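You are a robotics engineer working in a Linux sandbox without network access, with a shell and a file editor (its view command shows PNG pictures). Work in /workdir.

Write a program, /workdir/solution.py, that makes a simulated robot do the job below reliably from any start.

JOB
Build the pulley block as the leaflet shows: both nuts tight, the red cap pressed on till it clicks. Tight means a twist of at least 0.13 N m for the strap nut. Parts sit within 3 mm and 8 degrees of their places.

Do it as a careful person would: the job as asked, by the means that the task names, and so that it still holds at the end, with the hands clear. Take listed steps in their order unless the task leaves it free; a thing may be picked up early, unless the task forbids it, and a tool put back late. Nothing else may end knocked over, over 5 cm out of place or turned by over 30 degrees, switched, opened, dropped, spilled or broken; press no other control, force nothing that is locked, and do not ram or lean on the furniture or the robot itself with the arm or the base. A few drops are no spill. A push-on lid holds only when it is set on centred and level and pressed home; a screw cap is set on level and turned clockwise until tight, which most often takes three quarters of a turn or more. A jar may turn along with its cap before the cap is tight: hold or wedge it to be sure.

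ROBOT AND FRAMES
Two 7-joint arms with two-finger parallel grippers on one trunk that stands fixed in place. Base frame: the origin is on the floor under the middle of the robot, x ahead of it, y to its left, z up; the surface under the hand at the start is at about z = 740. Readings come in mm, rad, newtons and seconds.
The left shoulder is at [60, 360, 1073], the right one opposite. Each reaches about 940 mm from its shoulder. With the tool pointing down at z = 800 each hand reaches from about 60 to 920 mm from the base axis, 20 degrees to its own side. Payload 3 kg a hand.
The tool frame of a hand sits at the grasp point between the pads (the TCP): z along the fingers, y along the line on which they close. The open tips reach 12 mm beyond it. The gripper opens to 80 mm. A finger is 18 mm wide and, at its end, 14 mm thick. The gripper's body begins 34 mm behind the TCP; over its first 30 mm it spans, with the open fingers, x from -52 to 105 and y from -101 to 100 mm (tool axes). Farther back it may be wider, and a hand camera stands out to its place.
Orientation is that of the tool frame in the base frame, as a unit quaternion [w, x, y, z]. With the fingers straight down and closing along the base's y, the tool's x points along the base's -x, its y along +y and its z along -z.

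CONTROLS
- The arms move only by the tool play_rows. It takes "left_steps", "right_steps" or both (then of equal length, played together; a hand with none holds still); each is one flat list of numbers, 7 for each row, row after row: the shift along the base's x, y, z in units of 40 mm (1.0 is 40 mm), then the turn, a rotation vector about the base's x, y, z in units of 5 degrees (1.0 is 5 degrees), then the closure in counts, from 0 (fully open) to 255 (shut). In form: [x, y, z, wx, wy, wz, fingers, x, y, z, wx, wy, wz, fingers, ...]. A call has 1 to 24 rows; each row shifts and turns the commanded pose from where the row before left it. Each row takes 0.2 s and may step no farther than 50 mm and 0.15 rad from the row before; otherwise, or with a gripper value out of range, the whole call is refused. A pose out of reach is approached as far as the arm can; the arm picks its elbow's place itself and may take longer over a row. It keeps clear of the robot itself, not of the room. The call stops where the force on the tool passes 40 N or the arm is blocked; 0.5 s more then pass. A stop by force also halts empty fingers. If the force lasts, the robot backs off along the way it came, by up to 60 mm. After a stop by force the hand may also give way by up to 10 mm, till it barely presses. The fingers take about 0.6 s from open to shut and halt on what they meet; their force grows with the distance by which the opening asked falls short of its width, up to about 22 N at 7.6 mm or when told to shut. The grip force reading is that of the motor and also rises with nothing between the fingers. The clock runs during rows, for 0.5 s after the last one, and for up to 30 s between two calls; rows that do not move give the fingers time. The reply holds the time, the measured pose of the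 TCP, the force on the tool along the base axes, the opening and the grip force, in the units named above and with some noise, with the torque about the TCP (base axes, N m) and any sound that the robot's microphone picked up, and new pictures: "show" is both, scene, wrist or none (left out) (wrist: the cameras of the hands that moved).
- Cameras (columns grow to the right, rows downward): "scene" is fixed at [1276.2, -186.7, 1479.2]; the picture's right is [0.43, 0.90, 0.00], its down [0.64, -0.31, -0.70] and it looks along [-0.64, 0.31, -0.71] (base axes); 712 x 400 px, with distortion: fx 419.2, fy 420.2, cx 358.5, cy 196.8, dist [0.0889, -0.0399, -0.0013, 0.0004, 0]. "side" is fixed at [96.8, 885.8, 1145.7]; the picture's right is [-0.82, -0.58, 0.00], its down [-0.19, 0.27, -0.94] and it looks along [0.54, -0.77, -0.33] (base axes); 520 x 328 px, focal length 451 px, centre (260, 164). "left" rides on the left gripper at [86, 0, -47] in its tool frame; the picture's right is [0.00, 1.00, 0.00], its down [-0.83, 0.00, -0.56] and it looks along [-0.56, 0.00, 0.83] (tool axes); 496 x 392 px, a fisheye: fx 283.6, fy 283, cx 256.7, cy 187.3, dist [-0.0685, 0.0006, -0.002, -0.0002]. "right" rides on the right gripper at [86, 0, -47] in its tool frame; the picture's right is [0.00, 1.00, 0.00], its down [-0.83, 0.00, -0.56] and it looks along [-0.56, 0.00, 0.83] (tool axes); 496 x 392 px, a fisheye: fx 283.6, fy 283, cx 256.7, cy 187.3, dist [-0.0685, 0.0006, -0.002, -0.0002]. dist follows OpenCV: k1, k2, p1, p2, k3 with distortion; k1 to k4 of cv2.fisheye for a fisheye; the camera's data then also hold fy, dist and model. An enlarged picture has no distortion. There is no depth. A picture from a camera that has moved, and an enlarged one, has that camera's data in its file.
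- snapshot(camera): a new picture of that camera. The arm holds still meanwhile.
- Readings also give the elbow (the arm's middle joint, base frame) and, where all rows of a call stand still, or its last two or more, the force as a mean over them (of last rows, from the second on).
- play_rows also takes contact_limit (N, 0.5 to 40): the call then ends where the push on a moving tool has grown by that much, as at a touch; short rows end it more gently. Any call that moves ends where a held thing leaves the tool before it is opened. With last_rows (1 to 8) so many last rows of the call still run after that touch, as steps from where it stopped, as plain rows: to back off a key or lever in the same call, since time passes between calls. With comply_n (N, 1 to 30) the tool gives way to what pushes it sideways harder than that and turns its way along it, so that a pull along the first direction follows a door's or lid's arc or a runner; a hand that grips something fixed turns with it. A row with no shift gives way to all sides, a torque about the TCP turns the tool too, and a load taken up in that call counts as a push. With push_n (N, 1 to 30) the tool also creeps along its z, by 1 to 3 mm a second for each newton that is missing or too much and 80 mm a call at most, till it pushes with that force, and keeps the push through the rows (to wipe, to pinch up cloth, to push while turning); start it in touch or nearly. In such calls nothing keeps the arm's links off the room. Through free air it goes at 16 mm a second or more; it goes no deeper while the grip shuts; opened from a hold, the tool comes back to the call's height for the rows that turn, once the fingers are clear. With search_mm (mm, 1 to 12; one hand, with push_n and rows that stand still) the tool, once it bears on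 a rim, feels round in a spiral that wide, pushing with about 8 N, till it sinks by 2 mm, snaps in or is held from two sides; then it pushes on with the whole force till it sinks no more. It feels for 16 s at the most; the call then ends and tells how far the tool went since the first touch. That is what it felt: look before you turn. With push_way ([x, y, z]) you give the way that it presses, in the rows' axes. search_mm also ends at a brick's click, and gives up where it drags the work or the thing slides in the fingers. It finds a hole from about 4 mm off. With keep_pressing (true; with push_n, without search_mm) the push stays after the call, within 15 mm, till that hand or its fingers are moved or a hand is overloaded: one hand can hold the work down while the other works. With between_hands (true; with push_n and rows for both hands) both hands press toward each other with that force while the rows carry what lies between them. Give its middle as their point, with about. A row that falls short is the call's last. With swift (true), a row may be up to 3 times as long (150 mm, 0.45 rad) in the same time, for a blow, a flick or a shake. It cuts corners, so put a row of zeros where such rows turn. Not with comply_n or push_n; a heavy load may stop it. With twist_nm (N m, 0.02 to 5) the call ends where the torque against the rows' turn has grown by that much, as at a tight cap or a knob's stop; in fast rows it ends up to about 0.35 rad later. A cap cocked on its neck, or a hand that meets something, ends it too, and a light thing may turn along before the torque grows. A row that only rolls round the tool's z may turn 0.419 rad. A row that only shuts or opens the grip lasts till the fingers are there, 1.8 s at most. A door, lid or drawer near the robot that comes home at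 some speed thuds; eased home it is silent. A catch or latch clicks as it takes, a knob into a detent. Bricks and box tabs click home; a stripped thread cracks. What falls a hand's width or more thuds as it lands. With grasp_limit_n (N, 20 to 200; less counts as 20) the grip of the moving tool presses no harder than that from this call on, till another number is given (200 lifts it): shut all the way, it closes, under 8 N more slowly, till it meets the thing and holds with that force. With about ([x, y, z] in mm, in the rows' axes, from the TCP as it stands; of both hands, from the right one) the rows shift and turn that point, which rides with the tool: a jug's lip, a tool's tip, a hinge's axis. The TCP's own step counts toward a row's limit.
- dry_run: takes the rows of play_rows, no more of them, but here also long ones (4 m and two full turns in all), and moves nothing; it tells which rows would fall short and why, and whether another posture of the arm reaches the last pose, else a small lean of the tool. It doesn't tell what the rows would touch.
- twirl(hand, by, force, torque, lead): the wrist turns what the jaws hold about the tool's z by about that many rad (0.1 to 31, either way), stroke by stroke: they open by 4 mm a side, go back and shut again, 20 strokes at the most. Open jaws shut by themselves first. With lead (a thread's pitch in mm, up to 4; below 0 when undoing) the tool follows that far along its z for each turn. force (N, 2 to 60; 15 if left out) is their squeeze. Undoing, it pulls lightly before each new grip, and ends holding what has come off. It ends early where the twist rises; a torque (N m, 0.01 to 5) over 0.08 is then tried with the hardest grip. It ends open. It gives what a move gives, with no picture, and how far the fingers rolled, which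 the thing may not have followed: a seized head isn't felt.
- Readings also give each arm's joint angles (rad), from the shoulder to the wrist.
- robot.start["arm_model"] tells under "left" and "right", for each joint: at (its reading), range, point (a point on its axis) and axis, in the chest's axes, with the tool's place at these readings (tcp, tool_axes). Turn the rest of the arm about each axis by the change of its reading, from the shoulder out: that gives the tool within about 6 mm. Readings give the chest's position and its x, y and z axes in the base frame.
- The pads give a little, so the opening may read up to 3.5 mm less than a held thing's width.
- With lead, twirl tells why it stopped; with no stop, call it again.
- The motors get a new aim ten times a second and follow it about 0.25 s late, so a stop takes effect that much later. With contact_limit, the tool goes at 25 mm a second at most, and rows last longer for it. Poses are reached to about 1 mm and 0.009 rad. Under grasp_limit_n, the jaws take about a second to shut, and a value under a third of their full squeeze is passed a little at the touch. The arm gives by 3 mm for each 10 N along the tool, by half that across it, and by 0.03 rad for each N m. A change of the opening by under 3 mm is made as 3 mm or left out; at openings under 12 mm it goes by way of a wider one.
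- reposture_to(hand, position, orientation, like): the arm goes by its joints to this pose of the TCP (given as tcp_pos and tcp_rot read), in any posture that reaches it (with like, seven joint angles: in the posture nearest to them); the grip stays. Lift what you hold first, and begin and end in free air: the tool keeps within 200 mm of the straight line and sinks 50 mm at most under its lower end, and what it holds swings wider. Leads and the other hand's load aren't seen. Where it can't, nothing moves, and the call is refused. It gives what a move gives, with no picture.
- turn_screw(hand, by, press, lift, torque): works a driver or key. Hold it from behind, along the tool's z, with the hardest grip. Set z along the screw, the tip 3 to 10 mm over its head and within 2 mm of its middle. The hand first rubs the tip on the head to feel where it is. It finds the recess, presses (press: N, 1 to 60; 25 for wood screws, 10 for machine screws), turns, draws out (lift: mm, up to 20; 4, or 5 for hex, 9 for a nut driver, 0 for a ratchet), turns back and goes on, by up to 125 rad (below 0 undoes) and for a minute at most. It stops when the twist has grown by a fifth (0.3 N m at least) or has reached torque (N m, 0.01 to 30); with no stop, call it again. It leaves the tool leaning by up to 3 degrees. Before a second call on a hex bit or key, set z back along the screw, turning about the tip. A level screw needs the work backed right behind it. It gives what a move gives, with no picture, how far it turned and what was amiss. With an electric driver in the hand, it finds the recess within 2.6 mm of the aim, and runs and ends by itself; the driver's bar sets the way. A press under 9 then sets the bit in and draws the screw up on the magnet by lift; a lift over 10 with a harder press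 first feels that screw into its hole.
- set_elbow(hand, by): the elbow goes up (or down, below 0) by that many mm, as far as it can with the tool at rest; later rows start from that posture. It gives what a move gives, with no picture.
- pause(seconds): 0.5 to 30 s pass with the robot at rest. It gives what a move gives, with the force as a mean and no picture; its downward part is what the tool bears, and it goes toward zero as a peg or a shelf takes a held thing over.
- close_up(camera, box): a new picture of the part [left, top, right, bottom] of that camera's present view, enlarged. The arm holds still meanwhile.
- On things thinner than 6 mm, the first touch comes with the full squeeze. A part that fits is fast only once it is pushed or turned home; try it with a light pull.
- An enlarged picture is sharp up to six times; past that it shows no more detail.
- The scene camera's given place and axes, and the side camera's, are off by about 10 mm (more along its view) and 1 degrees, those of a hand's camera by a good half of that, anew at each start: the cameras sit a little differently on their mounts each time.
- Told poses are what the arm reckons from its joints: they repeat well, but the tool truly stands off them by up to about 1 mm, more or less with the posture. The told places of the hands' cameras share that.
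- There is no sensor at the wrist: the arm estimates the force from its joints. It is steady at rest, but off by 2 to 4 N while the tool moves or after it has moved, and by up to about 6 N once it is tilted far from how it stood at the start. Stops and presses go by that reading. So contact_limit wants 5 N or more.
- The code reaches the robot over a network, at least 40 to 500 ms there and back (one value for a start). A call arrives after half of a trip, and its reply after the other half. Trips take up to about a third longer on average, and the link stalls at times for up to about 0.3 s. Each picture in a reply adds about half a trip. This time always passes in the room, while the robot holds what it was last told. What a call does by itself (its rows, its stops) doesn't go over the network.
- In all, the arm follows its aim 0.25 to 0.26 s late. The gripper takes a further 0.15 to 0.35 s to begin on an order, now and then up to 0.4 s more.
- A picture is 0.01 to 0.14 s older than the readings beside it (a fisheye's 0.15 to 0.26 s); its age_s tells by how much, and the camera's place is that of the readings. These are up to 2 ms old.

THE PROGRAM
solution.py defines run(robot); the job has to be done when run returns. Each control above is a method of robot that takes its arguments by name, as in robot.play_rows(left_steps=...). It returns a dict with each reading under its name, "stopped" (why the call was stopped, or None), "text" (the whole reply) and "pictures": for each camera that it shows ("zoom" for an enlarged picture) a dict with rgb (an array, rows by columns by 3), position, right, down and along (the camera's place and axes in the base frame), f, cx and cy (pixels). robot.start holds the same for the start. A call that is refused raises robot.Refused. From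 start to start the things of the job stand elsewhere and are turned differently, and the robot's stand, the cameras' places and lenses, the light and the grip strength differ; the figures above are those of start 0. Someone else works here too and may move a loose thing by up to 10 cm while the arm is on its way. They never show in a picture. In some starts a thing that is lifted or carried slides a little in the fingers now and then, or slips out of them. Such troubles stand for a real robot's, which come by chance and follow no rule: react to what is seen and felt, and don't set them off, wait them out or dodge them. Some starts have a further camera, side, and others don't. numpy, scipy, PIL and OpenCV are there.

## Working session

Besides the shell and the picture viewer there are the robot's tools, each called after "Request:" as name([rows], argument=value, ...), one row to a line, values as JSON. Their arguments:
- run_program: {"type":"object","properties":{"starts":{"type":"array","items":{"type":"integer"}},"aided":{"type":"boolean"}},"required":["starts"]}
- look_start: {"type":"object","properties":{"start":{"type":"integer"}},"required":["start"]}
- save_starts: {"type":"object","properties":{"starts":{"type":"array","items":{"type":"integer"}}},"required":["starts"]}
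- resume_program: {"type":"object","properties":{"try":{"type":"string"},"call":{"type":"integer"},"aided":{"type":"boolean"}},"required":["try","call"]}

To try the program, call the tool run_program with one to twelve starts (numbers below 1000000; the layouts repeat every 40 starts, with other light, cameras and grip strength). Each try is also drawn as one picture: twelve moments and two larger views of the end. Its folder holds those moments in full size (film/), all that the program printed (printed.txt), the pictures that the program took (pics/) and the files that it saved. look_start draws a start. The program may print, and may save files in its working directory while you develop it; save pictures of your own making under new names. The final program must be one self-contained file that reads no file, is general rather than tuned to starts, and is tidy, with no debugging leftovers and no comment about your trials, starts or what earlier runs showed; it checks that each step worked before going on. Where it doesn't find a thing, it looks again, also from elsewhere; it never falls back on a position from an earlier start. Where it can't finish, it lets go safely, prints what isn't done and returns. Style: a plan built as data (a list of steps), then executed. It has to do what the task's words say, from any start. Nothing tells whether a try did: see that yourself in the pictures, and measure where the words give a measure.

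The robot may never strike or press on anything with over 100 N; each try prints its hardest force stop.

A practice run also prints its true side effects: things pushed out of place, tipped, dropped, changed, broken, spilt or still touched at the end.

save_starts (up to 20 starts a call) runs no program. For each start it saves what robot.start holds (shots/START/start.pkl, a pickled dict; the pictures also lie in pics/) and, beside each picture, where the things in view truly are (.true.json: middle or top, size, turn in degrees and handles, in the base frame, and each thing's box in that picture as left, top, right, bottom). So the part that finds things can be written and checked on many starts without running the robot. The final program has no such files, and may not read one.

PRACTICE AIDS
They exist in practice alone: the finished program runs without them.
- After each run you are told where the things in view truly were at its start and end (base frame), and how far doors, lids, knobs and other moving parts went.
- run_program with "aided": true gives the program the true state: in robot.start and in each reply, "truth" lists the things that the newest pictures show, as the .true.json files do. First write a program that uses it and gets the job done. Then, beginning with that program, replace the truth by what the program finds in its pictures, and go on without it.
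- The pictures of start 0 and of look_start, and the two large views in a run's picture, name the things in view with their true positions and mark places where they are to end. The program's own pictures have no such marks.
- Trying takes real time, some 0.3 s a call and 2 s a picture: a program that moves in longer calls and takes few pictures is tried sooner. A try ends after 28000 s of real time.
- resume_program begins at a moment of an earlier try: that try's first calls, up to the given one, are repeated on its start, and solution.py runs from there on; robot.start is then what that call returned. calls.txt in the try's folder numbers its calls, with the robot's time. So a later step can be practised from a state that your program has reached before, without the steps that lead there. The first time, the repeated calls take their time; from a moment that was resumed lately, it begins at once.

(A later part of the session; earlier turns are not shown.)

```bash
cd /workdir && cat src/d_vision.py src/e_arm.py src/f_bench.py
```

```text
# ---------------------------------------------------------------- pictures

BINS = 8


def camera_pose(picture):
    u, _, vt = np.linalg.svd(np.array([picture["right"], picture["down"], picture["along"]], float).T)
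    return pose(picture["position"], u @ vt)


class View:
    """A picture, with the camera's told pose corrected by mount."""

    def __init__(self, picture, mount=np.eye(4)):
        self.told = camera_pose(picture)
        self.pose = self.told @ mount
        self.focal = np.array([picture["f"], picture.get("fy", picture["f"])], float)
        self.centre = np.array([picture["cx"], picture["cy"]], float)
        self.model, self.dist = picture.get("model"), picture.get("dist")
        self.rgb = np.ascontiguousarray(picture["rgb"][..., :3])
        self.size = np.array(self.rgb.shape[1::-1])
        self.forget()

    @property
    def eye(self):
        return self.pose[:3, 3]

    def project(self, points):
        q = carry(inverse(self.pose), points)
        if self.model == "fisheye":
            r = np.hypot(q[..., 0], q[..., 1]) + 1e-9
            t = np.arctan2(r, q[..., 2])
            flat = q[..., :2] * (t * np.polyval([*self.dist[::-1], 1], t * t) / r)[..., None]
        else:
            flat = q[..., :2] / np.maximum(q[..., 2:], 1e-3)
        return flat * self.focal + self.centre

    def ground(self, pixels, height):
        """Where the rays of these pixels of an enlarged picture meet a level plane."""
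        rays = np.c_[(pixels - self.centre) / self.focal, np.ones(len(pixels))] @ self.pose[:3, :3].T
        return self.eye + rays * (height - self.eye[2]) / np.minimum(rays[:, 2:], -1e-3)

    def inside(self, pixels, border=2):
        return ((pixels > border) & (pixels < self.size - 1 - border)).all(-1)

    def rates(self, points):
        """How the pixels of these points move with them: an array of 2 x 3 matrices."""
        here = self.project(points)
        return np.stack([self.project(points + 0.01 * axis) - here for axis in np.eye(3)], -1) / 0.01

    def scale(self, point):
        """Pixels for each mm at this point."""
        return float(np.linalg.svd(self.rates(np.array([point], float))[0], compute_uv=False)[1])

    def colours(self, points):
        pixels = self.project(points).astype(np.float32)
        flat = pixels.reshape(-1, pixels.shape[-2], 2)
        return cv2.remap(self.rgb, flat, None, cv2.INTER_LINEAR).reshape(*pixels.shape[:-1], 3)

    def gradients(self):
        """The structure tensor of the log colours (trace, and the doubled direction as a vector), in units of grain."""
        if self.slopes is None:
            image = cv2.GaussianBlur(np.log(self.rgb.astype(np.float32) + 30), (0, 0), 1.0)
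            gx, gy = (cv2.Scharr(image, cv2.CV_32F, dx, 1 - dx, scale=1 / 32) for dx in (1, 0))
            tensor = np.dstack([(gx * gx + gy * gy).sum(2), (gx * gx - gy * gy).sum(2), 2 * (gx * gy).sum(2)])
            self.slopes = tensor / max(12 * float(np.median(tensor[..., 0])), 4e-4)
        return self.slopes

    def forget(self):
        self.slopes = self.layers = None

    def ridges(self):
        """Thin edges: how sure each is, and the direction across it."""
        tensor = self.gradients()
        power = np.hypot(tensor[..., 1], tensor[..., 2])
        way = np.arctan2(tensor[..., 2], tensor[..., 1]) / 2
        grid = np.dstack(np.meshgrid(*(np.arange(n, dtype=np.float32) for n in self.size)))
        step = np.dstack([np.cos(way), np.sin(way)])
        sure = power / (power + 1)
        for sign in (1, -1):
            sure *= power >= cv2.remap(power, grid + sign * step, None, cv2.INTER_LINEAR)
        return sure, way

    def edge_maps(self, shrink):
        """For each direction, how near an edge of that direction is (0 to 255), at 1 / shrink of the resolution."""
        if self.layers is None:
            sure, way = self.ridges()
            self.layers = [(255 * sure * np.cos(way - k * np.pi / BINS) ** 12).astype(np.uint8) for k in range(BINS)]
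        maps = [cv2.dilate(layer, np.ones((shrink, shrink), np.uint8))[::shrink, ::shrink] for layer in self.layers]
        return np.array([np.maximum(layer, cv2.dilate(layer, np.ones((3, 3), np.uint8)) // 3 * 2) for layer in maps])


def model_edges(view, shape, T, hidden=None):
    """The model's edge points that this view should show, with their pixels and the normals there."""
    points, tangents = shape.edges(carry(inverse(T), view.eye))
    points, tangents = carry(T, points), tangents @ T[:3, :3].T
    if hidden is not None:
        keep = ~hidden(view.eye, points)
        points, tangents = points[keep], tangents[keep]
    pixels = view.project(points)
    along = unit(view.project(points + 0.01 * tangents) - pixels)
    return points, pixels, np.c_[-along[:, 1], along[:, 0]]


def spot(view, shape, guesses, reach, hidden=None, grain=0.4):
    """Slides the model's edges over the picture, up to reach from each guess; (score, pose), the best first."""
    scale = view.scale(carry(guesses[0], shape.middle))
    shrink = max(1, int(round(grain * scale)))
    far = int(np.ceil(reach * scale / shrink))
    pad = 2 * far + 1
    maps = np.pad(view.edge_maps(shrink), ((0, 0), (pad, pad), (pad, pad)))
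    windows = np.lib.stride_tricks.sliding_window_view(maps, (pad, pad), (1, 2))
    found = []
    for T in guesses:
        _, pixels, normals = model_edges(view, shape, T, hidden)
        if len(pixels) < 12:
            continue
        some = np.linspace(0, len(pixels) - 1, min(len(pixels), 160)).astype(int)
        corner = np.clip(np.round(pixels[some] / shrink).astype(int) + pad - far, 0, np.array(windows.shape[2:0:-1]) - 1)
        bins = np.round(np.arctan2(normals[some, 1], normals[some, 0]) / np.pi * BINS).astype(int) % BINS
        score = windows[bins, corner[:, 1], corner[:, 0]].sum(0, np.uint16) / (255 * len(some))
        row, column = np.unravel_index(score.argmax(), score.shape)
        found.append((float(score.max()), T, (np.array([column, row]) - far) * shrink))
    return sorted(found, key=lambda item: -item[0])


def slid(view, T, point, shift, normal=UP):
    """T moved across normal so that the picture of point moves by shift."""
    target = view.project(point) + shift
    moved = np.array(point, float)
    for _ in range(3):
        rates = np.vstack([view.rates(moved[None])[0], normal])
        moved += np.linalg.solve(rates, np.r_[target - view.project(moved), 0])
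    return shifted(T, moved - point)


def crests(view, pixels, normals, reach):
    """Offsets along each normal, and how surely a like-turned edge lies at each."""
    steps = np.arange(-reach, reach + 1, dtype=float)
    line = (pixels[:, None] + normals[:, None] * steps[:, None]).astype(np.float32)
    tensor = cv2.remap(view.gradients(), line, None, cv2.INTER_LINEAR)
    doubled = np.c_[normals[:, 0] ** 2 - normals[:, 1] ** 2, 2 * normals[:, 0] * normals[:, 1]]
    aligned = np.maximum((tensor[..., 1:] * doubled[:, None]).sum(-1), 0)
    height = np.sqrt(aligned)
    before, here, after = height[:, :-2], height[:, 1:-1], height[:, 2:]
    power = aligned[:, 1:-1]
    sure = ((here > before) & (here >= after)) * power / (power + 1) * (power / (tensor[:, 1:-1, 0] + 1e-6)) ** 2
    return steps[1:-1] + np.clip(0.5 * (after - before) / (2 * here - before - after + 1e-9), -0.5, 0.5), sure


@dataclass
class Fit:
    """A pose, with the pixels of the model's edge points, the directions across them and how surely each is shown."""
    pose: np.ndarray
    edges: np.ndarray = field(default_factory=lambda: np.zeros((1, 4)))
    mount: np.ndarray = None

    @property
    def support(self):
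        return self.edges[:, 3].mean()

    @property
    def weakest(self):
        """The support in the direction that has least."""
        shares = np.cos(self.edges[:, 2] - np.arange(BINS)[:, None] * np.pi / BINS) ** 4
        return (shares @ self.edges[:, 3] / shares.sum(1)).min()

    def lead(self, other, gap):
        """The evidence for the edges that lie more than gap from those of another fit."""
        own = KDTree(other.edges[:, :2]).query(self.edges[:, :2])[0] > gap
        return (self.edges[own, 3] - 0.25).sum()


def fit_edges(views, shape, T, spread, shifts=None, hidden=None, mount_spread=None, widths=(0.7, 0.5, 0.35, 0.25)):
    """Fits the pose to the edges in the views.

    spread is the doubt in T (three lengths, three angles in degrees, about the shape's middle). Each view may sit
    a little off, as the arm's told pose does; with mount_spread the camera's mount is fitted as well.
    """
    start = centre = T @ pose(shape.middle)
    to_origin = pose(-shape.middle)
    shifts = np.zeros((len(views), 2)) if shifts is None else np.array(shifts, float)
    scales = [view.scale(centre[:3, 3]) for view in views]
    mount = first_mount = inverse(views[0].told) @ views[0].pose
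    to_radians = np.repeat([1, np.pi / 180], 3)
    doubt = np.r_[spread * to_radians, (mount_spread or [1e-4] * 6) * to_radians, np.repeat(scales, 2) * 0.12]
    finest = [max(0.1, 0.9 / scale) for scale in scales]
    for width in [*widths, 0.17, 0.12, 0, 0, 0]:
        error = np.r_[offset_from(start, centre), offset_from(first_mount, mount), shifts.ravel()]
        normal_matrix, pull = np.diag(doubt ** -2.0), -error / doubt ** 2
        edges = []
        for k, (view, scale) in enumerate(zip(views, scales)):
            points, pixels, normals = model_edges(view, shape, centre @ to_origin, hidden)
            pixels = pixels + shifts[k]
            keep = view.inside(pixels)
            if keep.sum() < 8:
                return Fit(T)
            points, pixels, normals = points[keep], pixels[keep], normals[keep]
            sigma = max(width, finest[k]) * scale
            offsets, sure = crests(view, pixels, normals, int(3 * sigma) + 2)
            weights = sure * np.exp(-0.5 * (offsets / sigma) ** 2)
            total = weights.sum(1)
            target = (weights * offsets).sum(1) / (total + 1e-9)
            shown = (sure * np.exp(-0.125 * (offsets / sigma) ** 2)).max(1)
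            edges.append(np.c_[pixels, np.arctan2(normals[:, 1], normals[:, 0]), shown])
            rate = np.einsum("nij,ni->nj", view.rates(points), normals)
            rows = np.zeros((len(points), len(doubt)))
            rows[:, :6] = np.c_[rate, np.cross(points - centre[:3, 3], rate)]
            rows[:, 6:12] = -np.c_[rate @ view.told[:3, :3], np.cross(points - view.eye, rate) @ view.told[:3, :3]]
            rows[:, 12 + 2 * k:14 + 2 * k] = normals
            weight = total / (total + 0.15) / (1.5 * sigma) ** 2
            normal_matrix += rows.T @ (rows * weight[:, None])
            pull += rows.T @ (weight * target)
        step = np.linalg.solve(normal_matrix, pull)
        centre = twisted(centre, step[:6])
        shifts += step[12:].reshape(-1, 2)
        if mount_spread:
            mount = twisted(mount, step[6:12])
            for view in views:
                view.pose = view.told @ mount
    return Fit(centre @ to_origin, np.vstack(edges), mount)


def fit_mount(views, shape, T, reach):
    """Fits the camera's mount to views from several sides of one fixed thing, whose height is known."""
    middle, seen = carry(T, shape.middle), []
    for view in views:
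        sight = unit(middle - view.eye)
        guesses = [shifted(T, depth * sight) for depth in np.arange(-reach, reach + 1, 6)]
        _, guess, shift = spot(view, shape, guesses, reach, grain=1.2)[0]
        seen.append(carry(slid(view, guess, carry(guess, shape.middle), shift, sight), shape.middle) - middle)
    rows = np.vstack([np.c_[np.eye(3), -view.pose[:3, :3]] for view in views] + [np.diag([0, 0, 9, 0.2, 0.2, 0.2])])
    solved = np.linalg.lstsq(rows, np.r_[np.ravel(seen), np.zeros(6)], rcond=None)[0]
    T = shifted(T, solved[:3] * [1, 1, 0])
    for view in views:
        view.pose = view.pose @ pose(solved[3:])
    shifts = [spot(view, shape, [T], 4, grain=0.8)[0][2] for view in views]
    return fit_edges(views, shape, T, [5, 5, 0.08, 0.3, 0.3, 2], shifts, mount_spread=[5, 5, 5, 0.7, 0.7, 0.7],
                     widths=(1.5, 1.5, 1, 1, 0.7, 0.5, 0.35, 0.25))


# ---------------------------------------------------------------- the arms

OPENING = 80.0
FOLDED, EASY, REACH = 245.0, 700.0, 718.0  # from the shoulder to the wrist
CAMERA = pose((85, 0, -48), np.array([[0, 1, 0], [-0.827, 0, -0.562], [-0.562, 0, 0.827]]).T)
# Boxes in the tool frame as ranges of x, |y| and z; those of a finger count y from its pad.
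FINGER = np.array([[-9, 9, 0, 14.5, -5.5, 12], [-9.5, 9.5, 4, 20, -14, -5.5], [-10.5, 10.5, 9, 26, -34, -14]])
BODY = np.array([[-20, 20, -101, 101, -50, -34], [-24, 24, -101, 101, -75, -50], [-32, 32, -101, 101, -108, -75],
                 [-52, -20, -17, 17, -82, -44], [75, 112, -14, 14, -85, -46], [20, 90, -6, 6, -100, -66],
                 [-55, 90, -55, 55, -160, -108]])


def hand_gap(points, width):
    """The distance from points in the tool frame to the hand."""
    boxes = np.vstack([FINGER + np.array([0, 0, 1, 1, 0, 0]) * width / 2, BODY])
    p = np.stack([points[..., 0], np.abs(points[..., 1]), points[..., 2]], -1)[..., None, :]
    out = np.maximum(boxes[:, 0::2] - p, p - boxes[:, 1::2])
    return (np.linalg.norm(np.maximum(out, 0), axis=-1) + np.minimum(out.max(-1), 0)).min(-1)


class Link:
    """The robot and its latest readings."""

    def __init__(self, robot):
        self.robot, self.readings, self.sounds = robot, dict(robot.start), []

    def call(self, control, **arguments):
        reply = getattr(self.robot, control)(**arguments)
        self.readings.update(reply)
        self.sounds += [reply["heard"]] if reply.get("heard") else []
        return reply


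class Arm:
    """One arm. Rows add up on the commanded pose, which is kept in aim."""

    def __init__(self, link, side):
        self.link, self.side = link, side
        self.sign = 1 if side == "left" else -1
        chest = np.array(link.readings["chest position"], float)
        self.shoulder = chest + link.robot.start["arm_model"][side]["point"][0] @ np.array(link.readings["chest axes"])
        self.lens = link.robot.start["pictures"][side]
        self.home = pose((540, 520 * self.sign, 1020), hand_turn())
        self.aim, self.opening, self.mount = self.tool, OPENING, np.eye(4)
        self.load = None  # the part that it holds, posed in the tool frame

    def reading(self, name):
        return np.array(self.link.readings[f"{self.side}_{name}"], float)

    @property
    def tool(self):
        return pose(self.reading("tcp_pos"), Rotation.from_quat(np.roll(self.reading("tcp_rot"), -1)).as_matrix())

    @property
    def width(self):
        return float(self.reading("width"))

    def joints(self, T):
        """Where the last two joints stand for a pose, or for a stack of poses."""
        along = T[..., :3, 2]
        last = T[..., :3, 3] - 207 * along
        back = self.shoulder - last
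        return last, last + 88 * unit(back - along * (back * along).sum(-1, keepdims=True))

    def stretch(self, T):
        return np.linalg.norm(self.joints(T)[1] - self.shoulder, axis=-1)

    def winding(self, T):
        """How far the last joint is turned from the middle of its range."""
        return wrap(heading(np.einsum("...ji,...j->...i", T[..., :3, :3], self.shoulder - T[..., :3, 3])) + 45 * self.sign)

    def reaches(self, T):
        stretch, level = self.stretch(T), np.abs(T[..., 2, 1]) < 0.37
        return (FOLDED < stretch) & (stretch < REACH) & (np.abs(self.winding(T)) < 162) & (lean(T) < 50) & level

    def nearest(self, T, least, most):
        """T, drawn toward the shoulder or away from it till the stretch lies between least and most."""
        for _ in range(150):
            stretch = self.stretch(T)
            if least <= stretch <= most:
                break
            T = shifted(T, np.copysign(2, stretch - least) * unit((self.shoulder - T[:3, 3]) * [1, 1, 0]))
        return T

    def at(self, T):
        return np.linalg.norm((self.tool - T)[:3, 3]) < 4 and turn_between(self.tool, T) < 2.3

    @property
    def wound(self):
        """Whether the upper arm has turned round about itself, or the elbow has gone beyond straight."""
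        joints = self.reading("joint angles")
        return abs(joints[0]) + abs(joints[2]) > 3.4 or joints[3] < 0.44

    def unwind(self):
        like = [float(angle) for angle in self.link.robot.start[f"{self.side}_joint angles"]]
        with contextlib.suppress(self.link.robot.Refused):
            self.link.call("reposture_to", hand=self.side, position=self.reading("tcp_pos").tolist(),
                           orientation=self.reading("tcp_rot").tolist(), like=like)
        self.aim = self.tool

    def wrist(self, T):
        """The tool's lean as a rotation vector, and its yaw counted the way round that the last joint allows."""
        tip = swing(-UP, T[:3, 2])
        near = heading(T[:3, 3] - self.shoulder) - 45 * self.sign + self.winding(T)
        return rotvec(tip), near + wrap(heading(-tip.T @ T[:3, 0]) - near)

    def between(self, start, end, stride, turn=7.5):
        """Poses from start to end, in steps of at most stride mm and turn degrees."""
        (lean_a, yaw_a), (lean_b, yaw_b) = self.wrist(start), self.wrist(end)
        shift = end[:3, 3] - start[:3, 3]
        degrees = np.hypot(np.degrees(np.linalg.norm(lean_b - lean_a)), yaw_b - yaw_a)
        count = int(np.ceil(max(np.linalg.norm(shift) / stride, degrees / turn, 1e-6)))
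        return [pose(start[:3, 3] + share * shift, Rotation.from_rotvec(lean_a + share * (lean_b - lean_a)).as_matrix()
                     @ hand_turn(yaw_a + share * (yaw_b - yaw_a))) for share in np.arange(1, count + 1) / count]

    def steps(self, start, poses):
        closure = round(255 * (1 - self.opening / OPENING))
        rows = [[*(b[:3, 3] - a[:3, 3]) / 40, *np.degrees(rotvec(b[:3, :3] @ a[:3, :3].T)) / 5, closure]
                for a, b in zip([start, *poses], poses)]
        return {f"{self.side}_steps": [float(number) for row in rows for number in row]}

    def play(self, poses, **options):
        """Plays these poses as rows, and ends early at a stop."""
        for first in range(0, len(poses), 24):
            some = poses[first:first + 24]
            reply = self.link.call("play_rows", **self.steps(self.aim, some), **options)
            self.aim = some[-1]
            if reply["stopped"] or "out of reach" in reply["text"]:
                self.aim = self.tool
                break
        return reply

    def settle(self, share=0.4):
        """In free air the tool rests round the commanded pose, so its readings correct the aim kept here."""
        error = offset_from(self.aim, self.tool)
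        self.aim = self.tool if np.linalg.norm(error[:3]) > 4 else twisted(self.aim, share * error)

    def follow(self, poses, **options):
        """Goes through these poses and comes to rest; returns why it was stopped, if it was."""
        most = np.clip(max(self.stretch(self.aim), self.stretch(poses[-1])), EASY, REACH) + 1.5
        stopped = self.play([self.nearest(T, FOLDED - 3, most) for T in [*poses, poses[-1]]], **options)["stopped"]
        if not options:
            self.settle()
        return stopped

    def move(self, target, stride=25.0, **options):
        return self.follow(self.between(self.aim, target, stride), **options)

    def grip(self, opening, **options):
        self.opening = float(np.clip(opening, 0, OPENING))
        return self.play([self.aim], **options)

    def trim(self, target):
        """Corrects what the tool stands off a pose."""
        for _ in range(3):
            if np.linalg.norm((self.tool - target)[:2, 3]) > 0.35:
                self.move(target)

    def held(self, tool=None):
        return Part(self.load.name, (self.tool if tool is None else tool) @ self.load.pose)

    def hider(self, solids):
        return occluder(solids, self.tool, self.width)

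    def camera(self, tool):
        wide = View(self.lens)
        wide.pose = tool @ CAMERA @ self.mount
        return wide

    def sees(self, tool, shape, T, screens):
        """The share of a shape's edges that the camera would see, with the tool at this pose."""
        wide = self.camera(tool)
        points, pixels, _ = model_edges(wide, shape, T)
        screens = screens + ([(self.load.shape, tool @ self.load.pose)] if self.load else [])
        return (wide.inside(pixels[::3], 25) & ~occluder(screens, tool, self.width)(wide.eye, points[::3])).mean()

    def look(self, point, radius):
        """An enlarged view of the ball with this radius round point."""
        wide = self.camera(self.tool)
        across = swing(UP, point - wide.eye)[:, :2].T
        turns = np.linspace(0, 2 * np.pi, 12)
        pixels = wide.project(point + radius * np.c_[np.cos(turns), np.sin(turns)] @ across)
        low = np.clip(pixels.min(0), 0, wide.size - 30)
        box = [*low, *np.clip(pixels.max(0), low + 25, wide.size - 1)]
        reply = self.link.call("close_up", camera=self.side, box=[int(round(edge)) for edge in box])
        return View(reply["pictures"]["zoom"], self.mount)


# ---------------------------------------------------------------- the bench

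KNOWN = np.array([[-240.0, -560.0], [300.0, 580.0]])  # the part of the table that is searched, in the mat's frame


@dataclass(eq=False)
class Part:
    name: str
    pose: np.ndarray
    score: float = 1.0  # how surely it was recognised
    threaded: bool = False  # it is on a pin
    weighed: bool = False  # it may stay where it is till its turn
    failures: int = 0

    @property
    def kind(self):
        return KINDS[self.name]

    @property
    def shape(self):
        return self.kind.shape

    @property
    def middle(self):
        return carry(self.pose, self.shape.middle)

    @property
    def tilt(self):
        return angle(UP, self.pose[:3, 2])

    def turned(self, R):
        return replace(self, pose=pose(self.middle - R @ self.shape.middle, R))

    def plain(self):
        """The same part with its frame turned, as far as its symmetry allows, to z up and y level."""
        R = self.pose[:3, :3]
        if self.kind.flips and R[2, 2] < 0:
            R = R @ about((1, 0, 0), 180)
        if self.kind.round:
            tilt = angle(UP, R[:, 2])
            R = about(UP, heading(R[:, 2]) if 3 < tilt < 177 else 0) @ about((0, 1, 0), tilt)
        return self.turned(R)


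class Bench:
    """What is known of the things on the table."""

    def __init__(self, mat):
        self.mat, self.jig, self.base = mat, mat @ QUARTER, mat @ QUARTER
        self.loose, self.built = [], []
        self.shunned = []  # poses of the tool at which something went wrong
        self.gone = []  # parts that a close look did not bear out

    def missing(self):
        wanted = Counter(step.name for step in PLAN[len(self.built):])
        return wanted - Counter(part.name for part in self.loose)

    def named(self, name):
        return [part for part in self.loose if part.name == name]

    def stack(self, steps):
        placed = [(KINDS[step.name].shape, self.base @ step.place) for step in steps]
        return [(JIG, self.jig), (FOOT, self.base), (PINS, self.base), *placed]

    def scattered(self, *without):
        return [(part.shape, part.pose) for part in self.loose if part not in without]

    def solids(self, *without):
        """All things but these parts and the parts of these steps."""
        return self.stack(step for step in self.built if step not in without) + self.scattered(*without)

    def around(self, point, radius, *without):
        """The solids near enough to hide some of the ball with this radius round point."""
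        near = [(shape, T) for shape, T in self.solids(*without)
                if np.linalg.norm((carry(T, shape.middle) - point)[:2]) < shape.radius + radius + 1.2 * shape.high[2]]
        return near + [(MAT, self.mat)] * int(self.floor(point) < MAT_TOP)

    def taken(self, point):
        return any(shape.gap(carry(inverse(T), point)) < 4 for shape, T in self.scattered())

    def hulls(self, solids):
        """Convex bunches of points for the rests and these solids."""
        rests = [carry(self.mat, list(itertools.product((x - a, x + a), (y - b, y + b), (0, height))))
                 for x, y, a, b, height in RESTS]
        return rests + [carry(T, hull) for shape, T in solids for hull in shape.hulls]

    def floor(self, points):
        """The height of the mat or the table under these points."""
        beside = (np.abs(carry(inverse(self.mat), points)[..., :2]) > MAT_HALF).any(-1)
        return MAT_TOP - MAT_THICKNESS * beside


def occluder(solids, tool=None, width=0.0):
    """A test for the points that these solids, or a hand at the pose tool, hide from an eye."""
    steps = np.r_[0.3, 1, 2, 3.5, 5:130:2.5][:, None]

    def hidden(eye, points):
        rays = points[:, None] + unit(eye - points)[:, None] * steps
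        hit = np.zeros(rays.shape[:2], bool)
        for shape, T in solids:
            local = carry(inverse(T), rays)
            near = ((local > shape.low) & (local < shape.high)).all(-1)
            if near.any():
                hit[near] |= shape.gap(local[near]) < -0.1
        if tool is not None:
            local = carry(inverse(tool), rays)
            near = (np.abs(local[..., 0]) < 25) & (local[..., 2] < 14)
            hit[near] |= hand_gap(local[near], width) < 1
        return hit.any(1)

    return hidden
```

```bash
cd /workdir && cat src/g_finding.py
```

```text
# ---------------------------------------------------------------- finding things

SURE, CERTAIN = 0.55, 0.64  # the scores from which a part counts as recognised, and is no longer doubted


def greenness(colours):
    logs = np.log(colours.astype(np.float32) + 10)
    return logs[..., 1] - logs[..., 0]


def find_mat(views):
    """The pose of the mat, and how well a green patch of its size fills it (1 at best)."""
    cell, best = 5.0, (None, -1.0)
    flat = np.dstack(np.meshgrid(np.arange(150, 1250, cell), np.arange(-800, 800, cell), 0)).reshape(320, -1, 3)
    size = tuple(int(2 * half / cell) for half in MAT_HALF)
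    for yaw in np.arange(-21, 22, 1.5):
        grid, green = carry(pose((0, 0, MAT_TOP), about(UP, yaw)), flat), []
        for view in views:
            pixels = view.project(grid)
            shown = view.inside(pixels) & (np.linalg.norm((pixels - view.centre) / view.focal, axis=-1) < 0.9)
            green.append(np.where(shown, np.clip(8 * greenness(view.colours(grid)), -1, 1), np.nan))
        filled = cv2.blur(np.nan_to_num(np.fmax.reduce(green)), size, borderType=cv2.BORDER_CONSTANT)
        at = np.unravel_index(filled.argmax(), filled.shape)
        best = max(best, (pose(grid[at], about(UP, yaw)), float(filled[at])), key=lambda item: item[1])
    return best


def silhouette(view, hulls):
    mask = np.zeros(view.size[::-1], np.uint8)
    for hull in hulls:
        pixels = view.project(hull)
        if view.inside(pixels, -100).any():
            outline = cv2.convexHull(np.clip(pixels, -2000, 2000).astype(np.int32))
            cv2.fillConvexPoly(mask, outline, 1)
            cv2.polylines(mask, [outline], True, 1, int(3 * view.scale(hull.mean(0))) + 1)
    return mask > 0


def knots(view, bench):
    """Where edges of all directions crowd that no known thing explains: (strength, view, pixel)."""
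    scale = view.scale(view.ground(view.size[None] / 2, MAT_TOP)[0])
    sure, way = view.ridges()
    bare = cv2.erode(np.uint8(cv2.GaussianBlur(greenness(view.rgb), (0, 0), 1) > 0.1), np.ones((5, 5))) > 0
    sure = sure * ((sure > 0.35) & ~bare & ~silhouette(view, bench.hulls(bench.solids())))
    spread = cv2.GaussianBlur(np.dstack([sure, sure * np.cos(2 * way), sure * np.sin(2 * way)]), (0, 0), 5 * scale)
    crowd = scale * (spread[..., 0] - np.hypot(spread[..., 1], spread[..., 2]))
    pixels = np.argwhere((crowd > 0.08) & (crowd >= cv2.dilate(crowd, np.ones((21, 21)))))[:, ::-1]
    x, y = carry(inverse(bench.mat), view.ground(pixels, MAT_TOP))[:, :2].T
    on_leaflet = (x > LEAFLET[0, 3] + 5) & (np.abs(y) < LEAFLET_SIZE[0] + 0.25 * (x - LEAFLET[0, 3]) + 15)
    margin = np.minimum(pixels, view.size - pixels).min(1) / scale
    near = np.linalg.norm(view.ground(pixels, MAT_TOP) - view.eye, axis=1) < 340
    keep = (margin > 8) & (x > KNOWN[0, 0]) & (x < KNOWN[1, 0]) & near & ~on_leaflet
    view.forget()
    return [(crowd[pixel[1], pixel[0]] * min(1, room / 40), view, pixel) for pixel, room in zip(pixels[keep], margin[keep])]


def resting_poses(kind, point, floor, leaning=False):
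    """The ways in which a part may lie with its middle over point; with leaning, also propped up on something."""
    lies, poses = [(tilt, 0) for tilt in kind.rests], []
    if leaning and kind.round:
        lies = [(tilt, 0) for tilt in np.arange(0, 91 if kind.flips else 181, 22.5)]
    elif leaning and not kind.flat:
        lies += [(-15, 0), (20, 0), (0, -22), (0, 22)]
    for tilt, roll in lies:
        count = max(int(np.ceil(36 * np.sin(np.radians(tilt)))), 1) if kind.round else 36
        twofold = kind.flat or kind.round and kind.flips and tilt == 90
        for yaw in np.arange(0, 180 if twofold else 360, 360 / count):
            R = about(UP, yaw) @ about((0, 1, 0), tilt) @ about((1, 0, 0), roll)
            poses.append(pose([*(point - R @ kind.shape.middle)[:2], floor - (kind.shape.skin @ R[2]).min()], R))
    return poses


def colour_fits(view, part, hidden=None):
    inner = carry(part.pose, part.shape.skin + 0.12 * (part.shape.middle - part.shape.skin))
    shown = ~hidden(view.eye, inner) if hidden else np.ones(len(inner), bool)
    if not shown.any():
        return False
    red, green, blue = np.median(view.colours(inner[shown][None])[0], 0) + 5
    return {"red": red > 1.8 * green and blue > 0.6 * green,
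            "teak": 1.1 * green < red < 2.4 * green,
            "brass": blue < (0.9 if green > 150 else 0.63) * green and 0.9 * green < red < 2.1 * green,
            "pale": blue > 0.55 * red and 0.8 * green < red < 1.45 * green,
            "black": blue > 0.5 * green and red < 1.7 * green and green < 130}[part.kind.colour]


def grounded(view, part, bench, reach):
    """One view tells a part's tilt and distance least surely, so one that all but lies square on something is laid so."""
    part = part.plain()
    if part.kind.round and abs(wrap(part.tilt, 90)) < 5.5:
        part = part.turned(about(UP, heading(part.pose[:3, 1]) - 90) @ about((0, 1, 0), 90 * round(part.tilt / 90)))
    level = part.kind.flat and np.abs(part.pose[2, :2] * part.shape.high[:2]).max() < 2.2
    if level:
        part = part.turned(about(UP, heading(part.pose[:3, 0])))
    slides = np.arange(-reach, reach, 0.2)[:, None] * unit(part.middle - view.eye)
    skins = carry(part.pose, part.shape.skin) + slides[:, None]
    on_floor = np.abs((skins[..., 2] - bench.floor(skins)).min(1)) < 0.15
    on_rests = np.abs(skins[..., 2].min(1) - MAT_TOP - REST_HEIGHT) < 0.15
    slides = slides[level & (on_floor | on_rests) if part.kind.flat else on_floor]
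    return replace(part, pose=shifted(part.pose, min(slides, key=np.linalg.norm, default=0)))


def align(view, shape, guesses, reach, spread, hidden=None, tries=1):
    """The shape fitted to the view from the best few of these guesses, which may be off by reach."""
    grain = shape.radius / 25 if reach > 8 else 0.35
    widths = [width for width in (2, 1.4, 1, 0.7, 0.5, 0.35) if width < 1.2 * grain + 0.3]
    fits = [Fit(guesses[0])]
    for score, T, shift in spot(view, shape, guesses, reach, hidden, grain)[:tries]:
        if reach > 8:
            T, shift = slid(view, T, carry(T, shape.middle), shift), (0, 0)
        if score > 0.12:
            fits.append(fit_edges([view], shape, T, spread, [shift], hidden, widths=widths))
    return max(fits, key=lambda fit: fit.support)


def locate(view, kind, guesses, reach, spread, hidden=None, tries=1):
    """The same for a part. Where its ends differ, the edges that only one way round has tell which is which."""
    fit = align(view, kind.shape, guesses, reach, spread, hidden, tries)
    if kind.flips or fit.support < 0.25:
        return fit
    twin, gap = align(view, kind.shape, [fit.pose @ kind.over], 4, spread, hidden), 1.1 * view.scale(fit.pose[:3, 3])
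    return twin if twin.support > 0.25 and twin.lead(fit, gap) > fit.lead(twin, gap) else fit


def match(view, name, guesses, reach, spread, hidden=None, tries=1):
    """A part fitted to the view and scored. Straight lines support one direction only, so they score low."""
    fit = locate(view, KINDS[name], guesses, reach, spread, hidden, tries)
    part = Part(name, fit.pose, 0.0)
    if fit.support > 0.25:
        points, pixels, _ = model_edges(view, part.shape, part.pose)
        shown = (view.inside(pixels) & ~(hidden(view.eye, points) if hidden else np.False_)).mean()
        colour = 0.1 * (part.kind.colour == "red") if colour_fits(view, part, hidden) else -0.3
        part.score = min(fit.support, fit.weakest + 0.15) - 0.8 * (1 - shown) ** 1.5 + colour
    return part


def surest(parts):
    return max(parts, key=lambda part: part.score)


def identify(view, point, bench, close):
    """The part that best explains the edges round this point; in a close view, missing ones are tried leaning too."""
    floor, found = float(bench.floor(point)), []
    screens = bench.stack(bench.built) if np.linalg.norm(point - bench.base[:3, 3]) < 130 else []
    screens += [(MAT, bench.mat)] * (floor < MAT_TOP)
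    for name in sorted({step.name for step in PLAN[len(bench.built):]}):
        kind, thorough = KINDS[name], close and name in bench.missing()
        found.append(match(view, name, resting_poses(kind, point, floor, thorough), kind.shape.radius + 2,
                           [3, 3, 4, 4, 4, 8], occluder(screens) if screens else None, 3 if thorough else 1))
    # A piece of a larger thing may look like a small one, so among the sure ones the larger wins.
    return grounded(view, max(found, key=lambda part: part.score + (part.score > SURE) * part.shape.radius / 100), bench, 6)


def admit(part, bench):
    """Adds a part to the bench if one of its kind is missing, or in place of one that is less sure."""
    mistaken = any(other.name == part.name and np.linalg.norm(other.middle - part.middle) < 12 for other in bench.gone)
    if part.score < (CERTAIN if mistaken else SURE) or any(overlap(part, other) for other in bench.loose):
        return False
    if part.name not in bench.missing():
        rival = min(bench.named(part.name), key=lambda other: other.score)
        if rival.score > min(part.score - 0.05, CERTAIN):
            return False
        bench.loose.remove(rival)
    bench.loose.append(part)
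    return True


def recognise(views, bench, close=False):
    """Adds the missing parts that the views show to the bench; returns the places of what stays unexplained."""
    queue = sorted((knot for view in views for knot in knots(view, bench)), key=lambda knot: -knot[0])
    doubts, last = [], None
    while queue and (bench.missing() or any(part.score < CERTAIN for part in bench.loose)):
        _, view, pixel = queue.pop(0)
        point = view.ground(pixel[None], bench.floor(view.ground(pixel[None], MAT_TOP + 7)[0]) + 7)[0]
        near = [other for _, place, other in doubts if np.linalg.norm(point - place) < 18]
        if view in near or len(near) > 1 or bench.taken(point):
            continue
        if last not in (None, view):
            last.forget()
        last, part = view, identify(view, point, bench, close)
        if admit(part, bench):
            hulls = [carry(part.pose, hull) for hull in part.shape.hulls]
            masks = {other: silhouette(other, hulls) for other in views}
            queue = [knot for knot in [(0, view, pixel)] + queue if not masks[knot[1]][knot[2][1], knot[2][0]]]
        else:
            doubts.append((part.score, part.middle if part.score > 0.45 else point, view))
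    places = []
    for _, point, _ in sorted(doubts, key=lambda doubt: -doubt[0]):
        if not bench.taken(point) and all(np.linalg.norm(point - other) > 25 for other in places):
            places.append(point)
    return places


def gap_between(a, b):
    """Roughly the distance between two parts, below zero if they overlap."""
    return min(one.shape.gap(carry(inverse(one.pose) @ other.pose, other.shape.skin)).min() for one, other in ((a, b), (b, a)))


def overlap(a, b):
    return gap_between(a, b) < -2.5 or np.linalg.norm(a.middle - b.middle) < 10
```

```bash
cd /workdir && cat src/h_terrain.py src/i_planning.py
```

```text
# ---------------------------------------------------------------- keeping clear


def surface(boxes, spacing):
    """Points on the open faces of boxes in the tool frame, but for those that face the wrist."""
    points = []
    for box in boxes:
        axes = [np.linspace(low, high, int(np.ceil((high - low) / spacing)) + 1) for low, high in box.reshape(3, 2)]
        grid = np.stack(np.meshgrid(*axes), -1).reshape(-1, 3)
        points.append(grid[(grid[:, :2] == box[0:4:2]).any(1) | (grid == box[1::2]).any(1)])
    ahead = np.vstack(points)[:, None] + [0, 0, 0.5]
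    covered = ((ahead > boxes[:, 0::2]) & (ahead < boxes[:, 1::2])).all(2).any(1)
    return np.vstack(points)[~covered].astype(np.float32)


BODY_POINTS = np.vstack([surface(BODY[:-1], 8.1), surface(BODY[-1:], 19)])


@functools.lru_cache(64)
def finger_points(narrow, wide):
    """Points on what the fingers sweep between two openings."""
    one = surface(FINGER + np.array([0, 0, narrow, wide, 0, 0]) / 2, 4.6)
    return np.vstack([one, one * np.float32([1, -1, 1])])


class Terrain:
    """A height map of the bench in the mat's frame, grown by a margin for the fingers, the hand and the wrist."""
    CELL, CORNER, SIZE = 1.5, (-330, -600), (480, 820)
    MARGINS = {"fingers": (1.5, 1), "near fingers": (4.5, 0), "hand": (3, 3), "near hand": (9, 7), "wrist": (55, 50)}

    def __init__(self, bench, solids, target=None, margin=(0, 0)):
        """The target is no obstacle to the fingers."""
        self.to_cells = np.diag([1 / self.CELL] * 2 + [1, 1]) @ inverse(bench.mat @ pose([*self.CORNER, -MAT_TOP]))
        y, x = (self.CORNER[k] + self.CELL * np.ogrid[:self.SIZE[1], :self.SIZE[0]][1 - k] for k in (1, 0))
        table = MAT_TOP - MAT_THICKNESS
        ground = np.where((np.abs(x) < MAT_HALF[0]) & (np.abs(y) < MAT_HALF[1]), MAT_TOP, table)
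        slope = np.clip((x - LEAFLET[0, 3]) / LEAFLET[0, 2], 0, LEAFLET_SIZE[1]) * LEAFLET[2, 2]
        ground = np.maximum(ground, table + slope * (np.abs(y) < LEAFLET_SIZE[0] + 3)).astype(np.float32)
        bare = self.raised(ground, bench.hulls(solids))
        whole = self.raised(bare, [carry(target.pose, hull) for hull in target.shape.hulls]) if target else bare
        self.maps = {}
        for level, (aside, above) in self.MARGINS.items():
            kernel = np.ones([2 * round((aside + margin[0]) / self.CELL) + 1] * 2, np.uint8)
            self.maps[level] = cv2.dilate(bare if "fingers" in level else whole, kernel) + above + margin[1]

    def raised(self, heights, hulls):
        tops = np.zeros_like(heights)
        for hull in sorted(hulls, key=lambda hull: hull[:, 2].max()):
            outline = cv2.convexHull(np.round(carry(self.to_cells, hull)[:, :2]).astype(np.int32))
            cv2.fillConvexPoly(tops, outline, float(hull[:, 2].max()))
        return np.maximum(heights, tops)

    def rise(self, level, points, poses=np.eye(4)[None]):
        """How far points, carried by each of a stack of poses, have to rise to be clear; below zero if they are."""
        if not len(poses):
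            return np.zeros(0)
        rows, points = np.float32(self.to_cells @ poses), np.float32(np.c_[points, np.ones(len(points))].T)
        x, y, z = (rows[:, k] @ points for k in range(3))
        return (cv2.remap(self.maps[level], x, y, cv2.INTER_NEAREST, borderMode=cv2.BORDER_REPLICATE) - z).max(1)

    def lift(self, arm, poses, narrow, wide, near=""):
        """The same for the arm, its fingers moving between two openings."""
        last, wrist = arm.joints(poses)
        links = [last] + [wrist + share * (arm.shoulder - wrist) for share in (0, 0.12, 0.24)]
        return np.max([self.rise(near + "fingers", finger_points(narrow, wide), poses),
                       self.rise(near + "hand", BODY_POINTS, poses),
                       *(self.rise("wrist", [[0, 0, 0]], shifted(poses, link - poses[:, :3, 3])) for link in links)], 0)


# ---------------------------------------------------------------- planning a move

PAD_DEPTH = 7.0  # how far beyond the TCP the pads hold a part
RELAY_COST = 20.0


@dataclass
class Move:
    """An arm takes a part at pick and lets it go at put, from where it comes to rest at goal."""
    arm: Arm
    part: Part
    grip: Grip
    pick: np.ndarray
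    frame: np.ndarray  # the part's pose, turned within its symmetry so that it is carried onto goal
    put: np.ndarray
    goal: np.ndarray
    cost: float
    final: bool = True

    def outcome(self):
        """The part as it lies after it has been put down on the mat."""
        part = Part(self.part.name, self.goal).plain()
        if part.kind.round and part.tilt < 45:
            return Part(part.name, pose([*part.middle[:2], MAT_TOP]))
        return part


@functools.cache
def grasps(kind, grip):
    """The tool's poses in a part's frame for one of its grips, and their costs."""
    yaws, pitches = ((0,), range(-180, 180, 6)) if kind.round and grip.frame[2, 2] > 0.9 else ((0, 180), range(-48, 49, 6))
    rolls = range(-9, 10, 3) if kind.flat else (0,)
    tools, costs = [], []
    for yaw, pitch, roll, off in itertools.product(yaws, pitches, rolls, (0, -3, 3, -6, 6)):
        R = hand_turn(yaw, pitch, roll)
        tool = grip.frame @ pose(R @ [-off, 0, -PAD_DEPTH], R)
        if len(kind.shape.pieces) > 1:
            skin = carry(inverse(tool), kind.shape.skin)
            if hand_gap(skin, grip.width).min() < -0.8 or hand_gap(skin, grip.opening).min() < 2:
                continue
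        tools.append(tool)
        costs.append(grip.cost + abs(roll) + abs(off) / 2)
    return np.reshape(tools, (-1, 4, 4)), np.array(costs)


def purchase(grip, held):
    """For each pose of the part in the tool, how well the pad that has less of the band holds it; 1 is enough."""
    lines = np.array([(0, y, z) for y in (-0.5, 0.5) for z in np.linspace(-0.5, 0.5, 30)]) * [0, grip.width, grip.band]
    points = carry_all(held @ grip.frame, lines)
    on_pad = (np.abs(points[..., 0]) < 8.5) & (np.abs(points[..., 2] - 3.25) < 8.75)
    return on_pad.reshape(-1, 2, 30).mean(2).min(1) * max(grip.band / 10, 1)


def alike(kind, T):
    """The poses in which a part looks as it does at T."""
    yaws = range(0, 360, 15 if kind.round else 180 if kind.flat else 360)
    return np.array([T @ pose(turn=about(UP, yaw)) @ side for yaw in yaws for side in kind.sides])


def resting(kind, spot, rest):
    """Poses in which a part may be let go at a spot of the mat so as to lie at the tilt rest, and their costs."""
    goals, costs = [], []
    tips = range(-21, 22, 7) if kind.round else (0,)
    for yaw, tip, sign in itertools.product(range(0, 360, 30 if rest else 15), tips, (1, -1) if rest else (1,)):
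        R = about(UP, yaw) @ about((0, 1, 0), sign * rest + tip)
        T = pose([*(spot - R @ kind.shape.middle)[:2], MAT_TOP - (kind.shape.skin @ R[2]).min()], R)
        goals += [T @ side for side in kind.sides]
        costs += [(tip * kind.shape.radius / 130) ** 2] * len(kind.sides)
    return np.array(goals), np.array(costs)


def cheapest(moves):
    return min(filter(None, moves), key=lambda move: move.cost, default=None)


class Planner:
    """Finds the next move of a part toward the place of a step: straight there, or by way of a spot on the mat."""

    def __init__(self, arms, bench, part, step, taken=None):
        """With taken, the part is in a hand already."""
        self.arms, self.bench, self.part, self.step = arms, bench, part, step
        self.solids = bench.stack(PLAN[:PLAN.index(step)]) + bench.scattered(part)
        self.terrain = Terrain(bench, self.solids)
        self.taken = taken or self.picks(part, bench.solids(part, step))

    def strain(self, arm, poses):
        """The cost of the arm's posture; poses like those at which something went wrong cost more."""
        cost = (lean(poses) / 14) ** 2 + 12 * np.abs(poses[:, 2, 1]) + (arm.winding(poses) / 70) ** 2
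        cost += (np.maximum(arm.stretch(poses) - EASY, 0) / 7) ** 2
        for T in self.bench.shunned:
            cost += 6 * ((turn_between(poses, T) < 29) & (np.linalg.norm(poses[:, :3, 3] - T[:3, 3], axis=1) < 30))
        return cost

    def picks(self, part, solids):
        """The best way to take each grasp that can be had, as rows of arm, grip, tool poses, frames and costs."""
        kind, terrain, taken, least = part.kind, Terrain(self.bench, solids, part), [], np.inf
        turned = part.pose @ np.array([pose(turn=about(UP, yaw)) for yaw in range(0, 360, 15 if kind.round else 360)])
        grips = [grip for grip in kind.grips if not (part.threaded and grip.aside)]
        for grip, arm in itertools.product(sorted(grips, key=lambda grip: grip.cost), self.arms):
            if grip.cost > least + 3:
                break
            tools, costs = grasps(kind, grip)
            frames = turned @ pose(grip.aside * grip.frame[:3, 1])
            every = frames[:, None] @ tools
            turn, grasp = np.nonzero(arm.reaches(every))
            poses, frames = every[turn, grasp], frames[turn]
            poses = shifted(poses, np.maximum(terrain.lift(arm, poses, grip.width, grip.opening), 0)[:, None] * UP)
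            share = purchase(grip, np.linalg.inv(poses) @ frames)
            poses, frames, grasp, share = (column[share > 0.35] for column in (poses, frames, grasp, share))
            if len(poses):
                tight = terrain.lift(arm, poses, grip.width, grip.opening, "near ") > 0.5
                costs = costs[grasp] + self.strain(arm, poses) + 5 * tight + 45 * np.maximum(1 - share, 0) ** 2
                order = np.argsort(costs)
                best = order[np.unique(grasp[order], return_index=True)[1]]
                taken.append((arm, grip, poses[best], frames[best], costs[best]))
                least = min(least, costs.min())
        return taken

    def moves(self, part, taken, goals, goal_costs, fall, most_lean=50, most_turn=180):
        """The moves from these picks to these goals, the best first.

        The part falls where the hand cannot follow it down: fall gives the greatest height and the cost of each mm.
        A hand that may hardly lean is also kept over the part's middle.
        """
        found = []
        for arm, grip, poses, frames, costs in taken:
            puts = goals[:, None] @ (np.linalg.inv(frames) @ poses)
            turns = turn_between(puts, poses) * (most_turn < 180)
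            centred = (np.linalg.norm(puts[..., :2, 3] - goals[:, None, :2, 3], axis=-1) < 2) | (most_lean > 5)
            goal, pick = np.nonzero(arm.reaches(puts) & (lean(puts) < most_lean) & (turns < most_turn) & centred)
            puts = puts[goal, pick]
            costs = costs[pick] + goal_costs[goal] + self.strain(arm, puts) + turns[goal, pick] / 6
            some = np.argsort(costs)[:800]
            drops = np.maximum(self.terrain.lift(arm, puts[some], grip.width, grip.width + 9), 0)
            found += [Move(arm, part, grip, poses[pick[k]], frames[pick[k]], shifted(puts[k], drop * UP), goals[goal[k]],
                           costs[k] + fall[1] * drop) for k, drop in zip(some, drops) if drop <= fall[0]]
        return sorted(found, key=lambda move: move.cost)

    def direct(self, part=None, near=False):
        """The best move straight to the pin, of the part as it lies or as it would lie; near if it is at the pin."""
        taken = self.picks(part, self.solids) if part else self.taken
        part, step = part or self.part, self.step
        goals = alike(part.kind, self.bench.base @ step.place)
        fall = max(PIN_TOP - 25 - step.seat, 4) + 4 * near, 0.1 if part.kind.round or part.kind.flat else 0.4
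        most_lean = ((37, 45) if step.action == "thread" else (2, 4.5))[near]
        return cheapest(self.moves(part, taken, goals, np.zeros(len(goals)), fall, most_lean, 55 if near else 180))

    def free(self, points, poses):
        """Whether the mat is bare under the points, carried by each of the poses."""
        flattened = pose((MAT_TOP + 7.5) * UP, np.diag([1, 1, 0])) @ poses
        on_mat = (self.bench.floor(carry_all(poses, points)) == MAT_TOP).all(1)
        return on_mat & (self.terrain.rise("near hand", points, flattened) < 0)

    def spots(self):
        """Free places on the mat, those first that both arms reach well."""
        grid = self.bench.mat @ np.array([pose((x, y, 0)) for x in range(-135, 136, 15) for y in range(-315, 316, 15)])
        room = min(self.part.shape.high[1] + 10, 30) * np.linspace(-1, 1, 9)
        disc = np.array([(x, y, 0) for x in room for y in room if np.hypot(x, y) <= room[-1]])
        grid = grid[self.free(disc, grid)]
        crowded, grid = ~self.free(1.6 * disc, grid), grid[:, :3, 3]
        far = np.max([np.linalg.norm((grid - arm.shoulder)[:, :2], axis=1) for arm in self.arms], 0)
        costs = np.maximum(far, 720) + 60 * crowded + np.linalg.norm(grid - self.part.middle, axis=1) / 10
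        spots = []
        for point in grid[np.argsort(costs)]:
            if all(np.linalg.norm(point - other) > 45 for other in spots):
                spots.append(point)
        return spots[:16]

    def relay(self):
        """The best move to a free spot: one from which the part goes straight on, or else one that lays it better."""
        part, shape, found = self.part, self.part.shape, []
        inner = np.vstack([shape.middle + share * (shape.skin - shape.middle) for share in (1, 0.75, 0.5, 0.25)])
        rests = [0] + [rest for rest in (90, 180) if rest in part.kind.rests and rest < part.tilt + 55]
        for rest, spot in itertools.product(rests, self.spots() if self.taken else []):
            if len(found) >= 4 or found and rest:
                break
            goals, costs = resting(part.kind, spot, rest)
            free = self.free(inner, goals)
            options = self.moves(part, self.taken, goals[free], costs[free], fall=(10 if part.kind.flat else 3, 1))
            axis = 2 if rest else 0
            turns = rest or not part.kind.round
            ways = {turns and round(heading(move.goal[:3, axis]) / 45): move for move in options[::-1]}
            for move in sorted(ways.values(), key=lambda move: move.cost)[:4]:
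                move.cost, move.final = move.cost + RELAY_COST + self.onward(move.outcome()), False
                found += [move] if np.isfinite(move.cost) else []
        return cheapest(found)

    def onward(self, part):
        """The cost of going on with a part that would lie like this; each further move turns it a quarter upright."""
        if part.tilt < 45:
            return getattr(self.direct(part), "cost", np.inf)
        found, quarters = [np.inf], round(part.tilt / 90)
        for _, _, poses, frames, costs in self.picks(part, self.solids):
            over = -(poses[:, :3, 2] * frames[:, :3, 2]).sum(1)
            turnable = (np.abs(over) if part.kind.flips else over) > (0.6 if quarters == 1 else -0.8)
            found += list(costs[turnable] + quarters * RELAY_COST)
        return min(found)

    def threatened(self):
        """Whether the growing block will make the part much harder to take than it is now."""
        now, then = (min((row[-1].min() for row in taken), default=np.inf)
                     for taken in (self.taken, self.picks(self.part, self.bench.stack(PLAN[:PLAN.index(self.step)]))))
        return then > now + 15


def next_move(arms, bench, parts, step):
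    planners = [Planner(arms, bench, part, step) for part in parts]
    best = cheapest(planner.direct() for planner in planners)
    for planner in planners:
        if not best or best.final and best.cost > RELAY_COST + 12:
            best = cheapest([best, planner.relay()])
    return best
```

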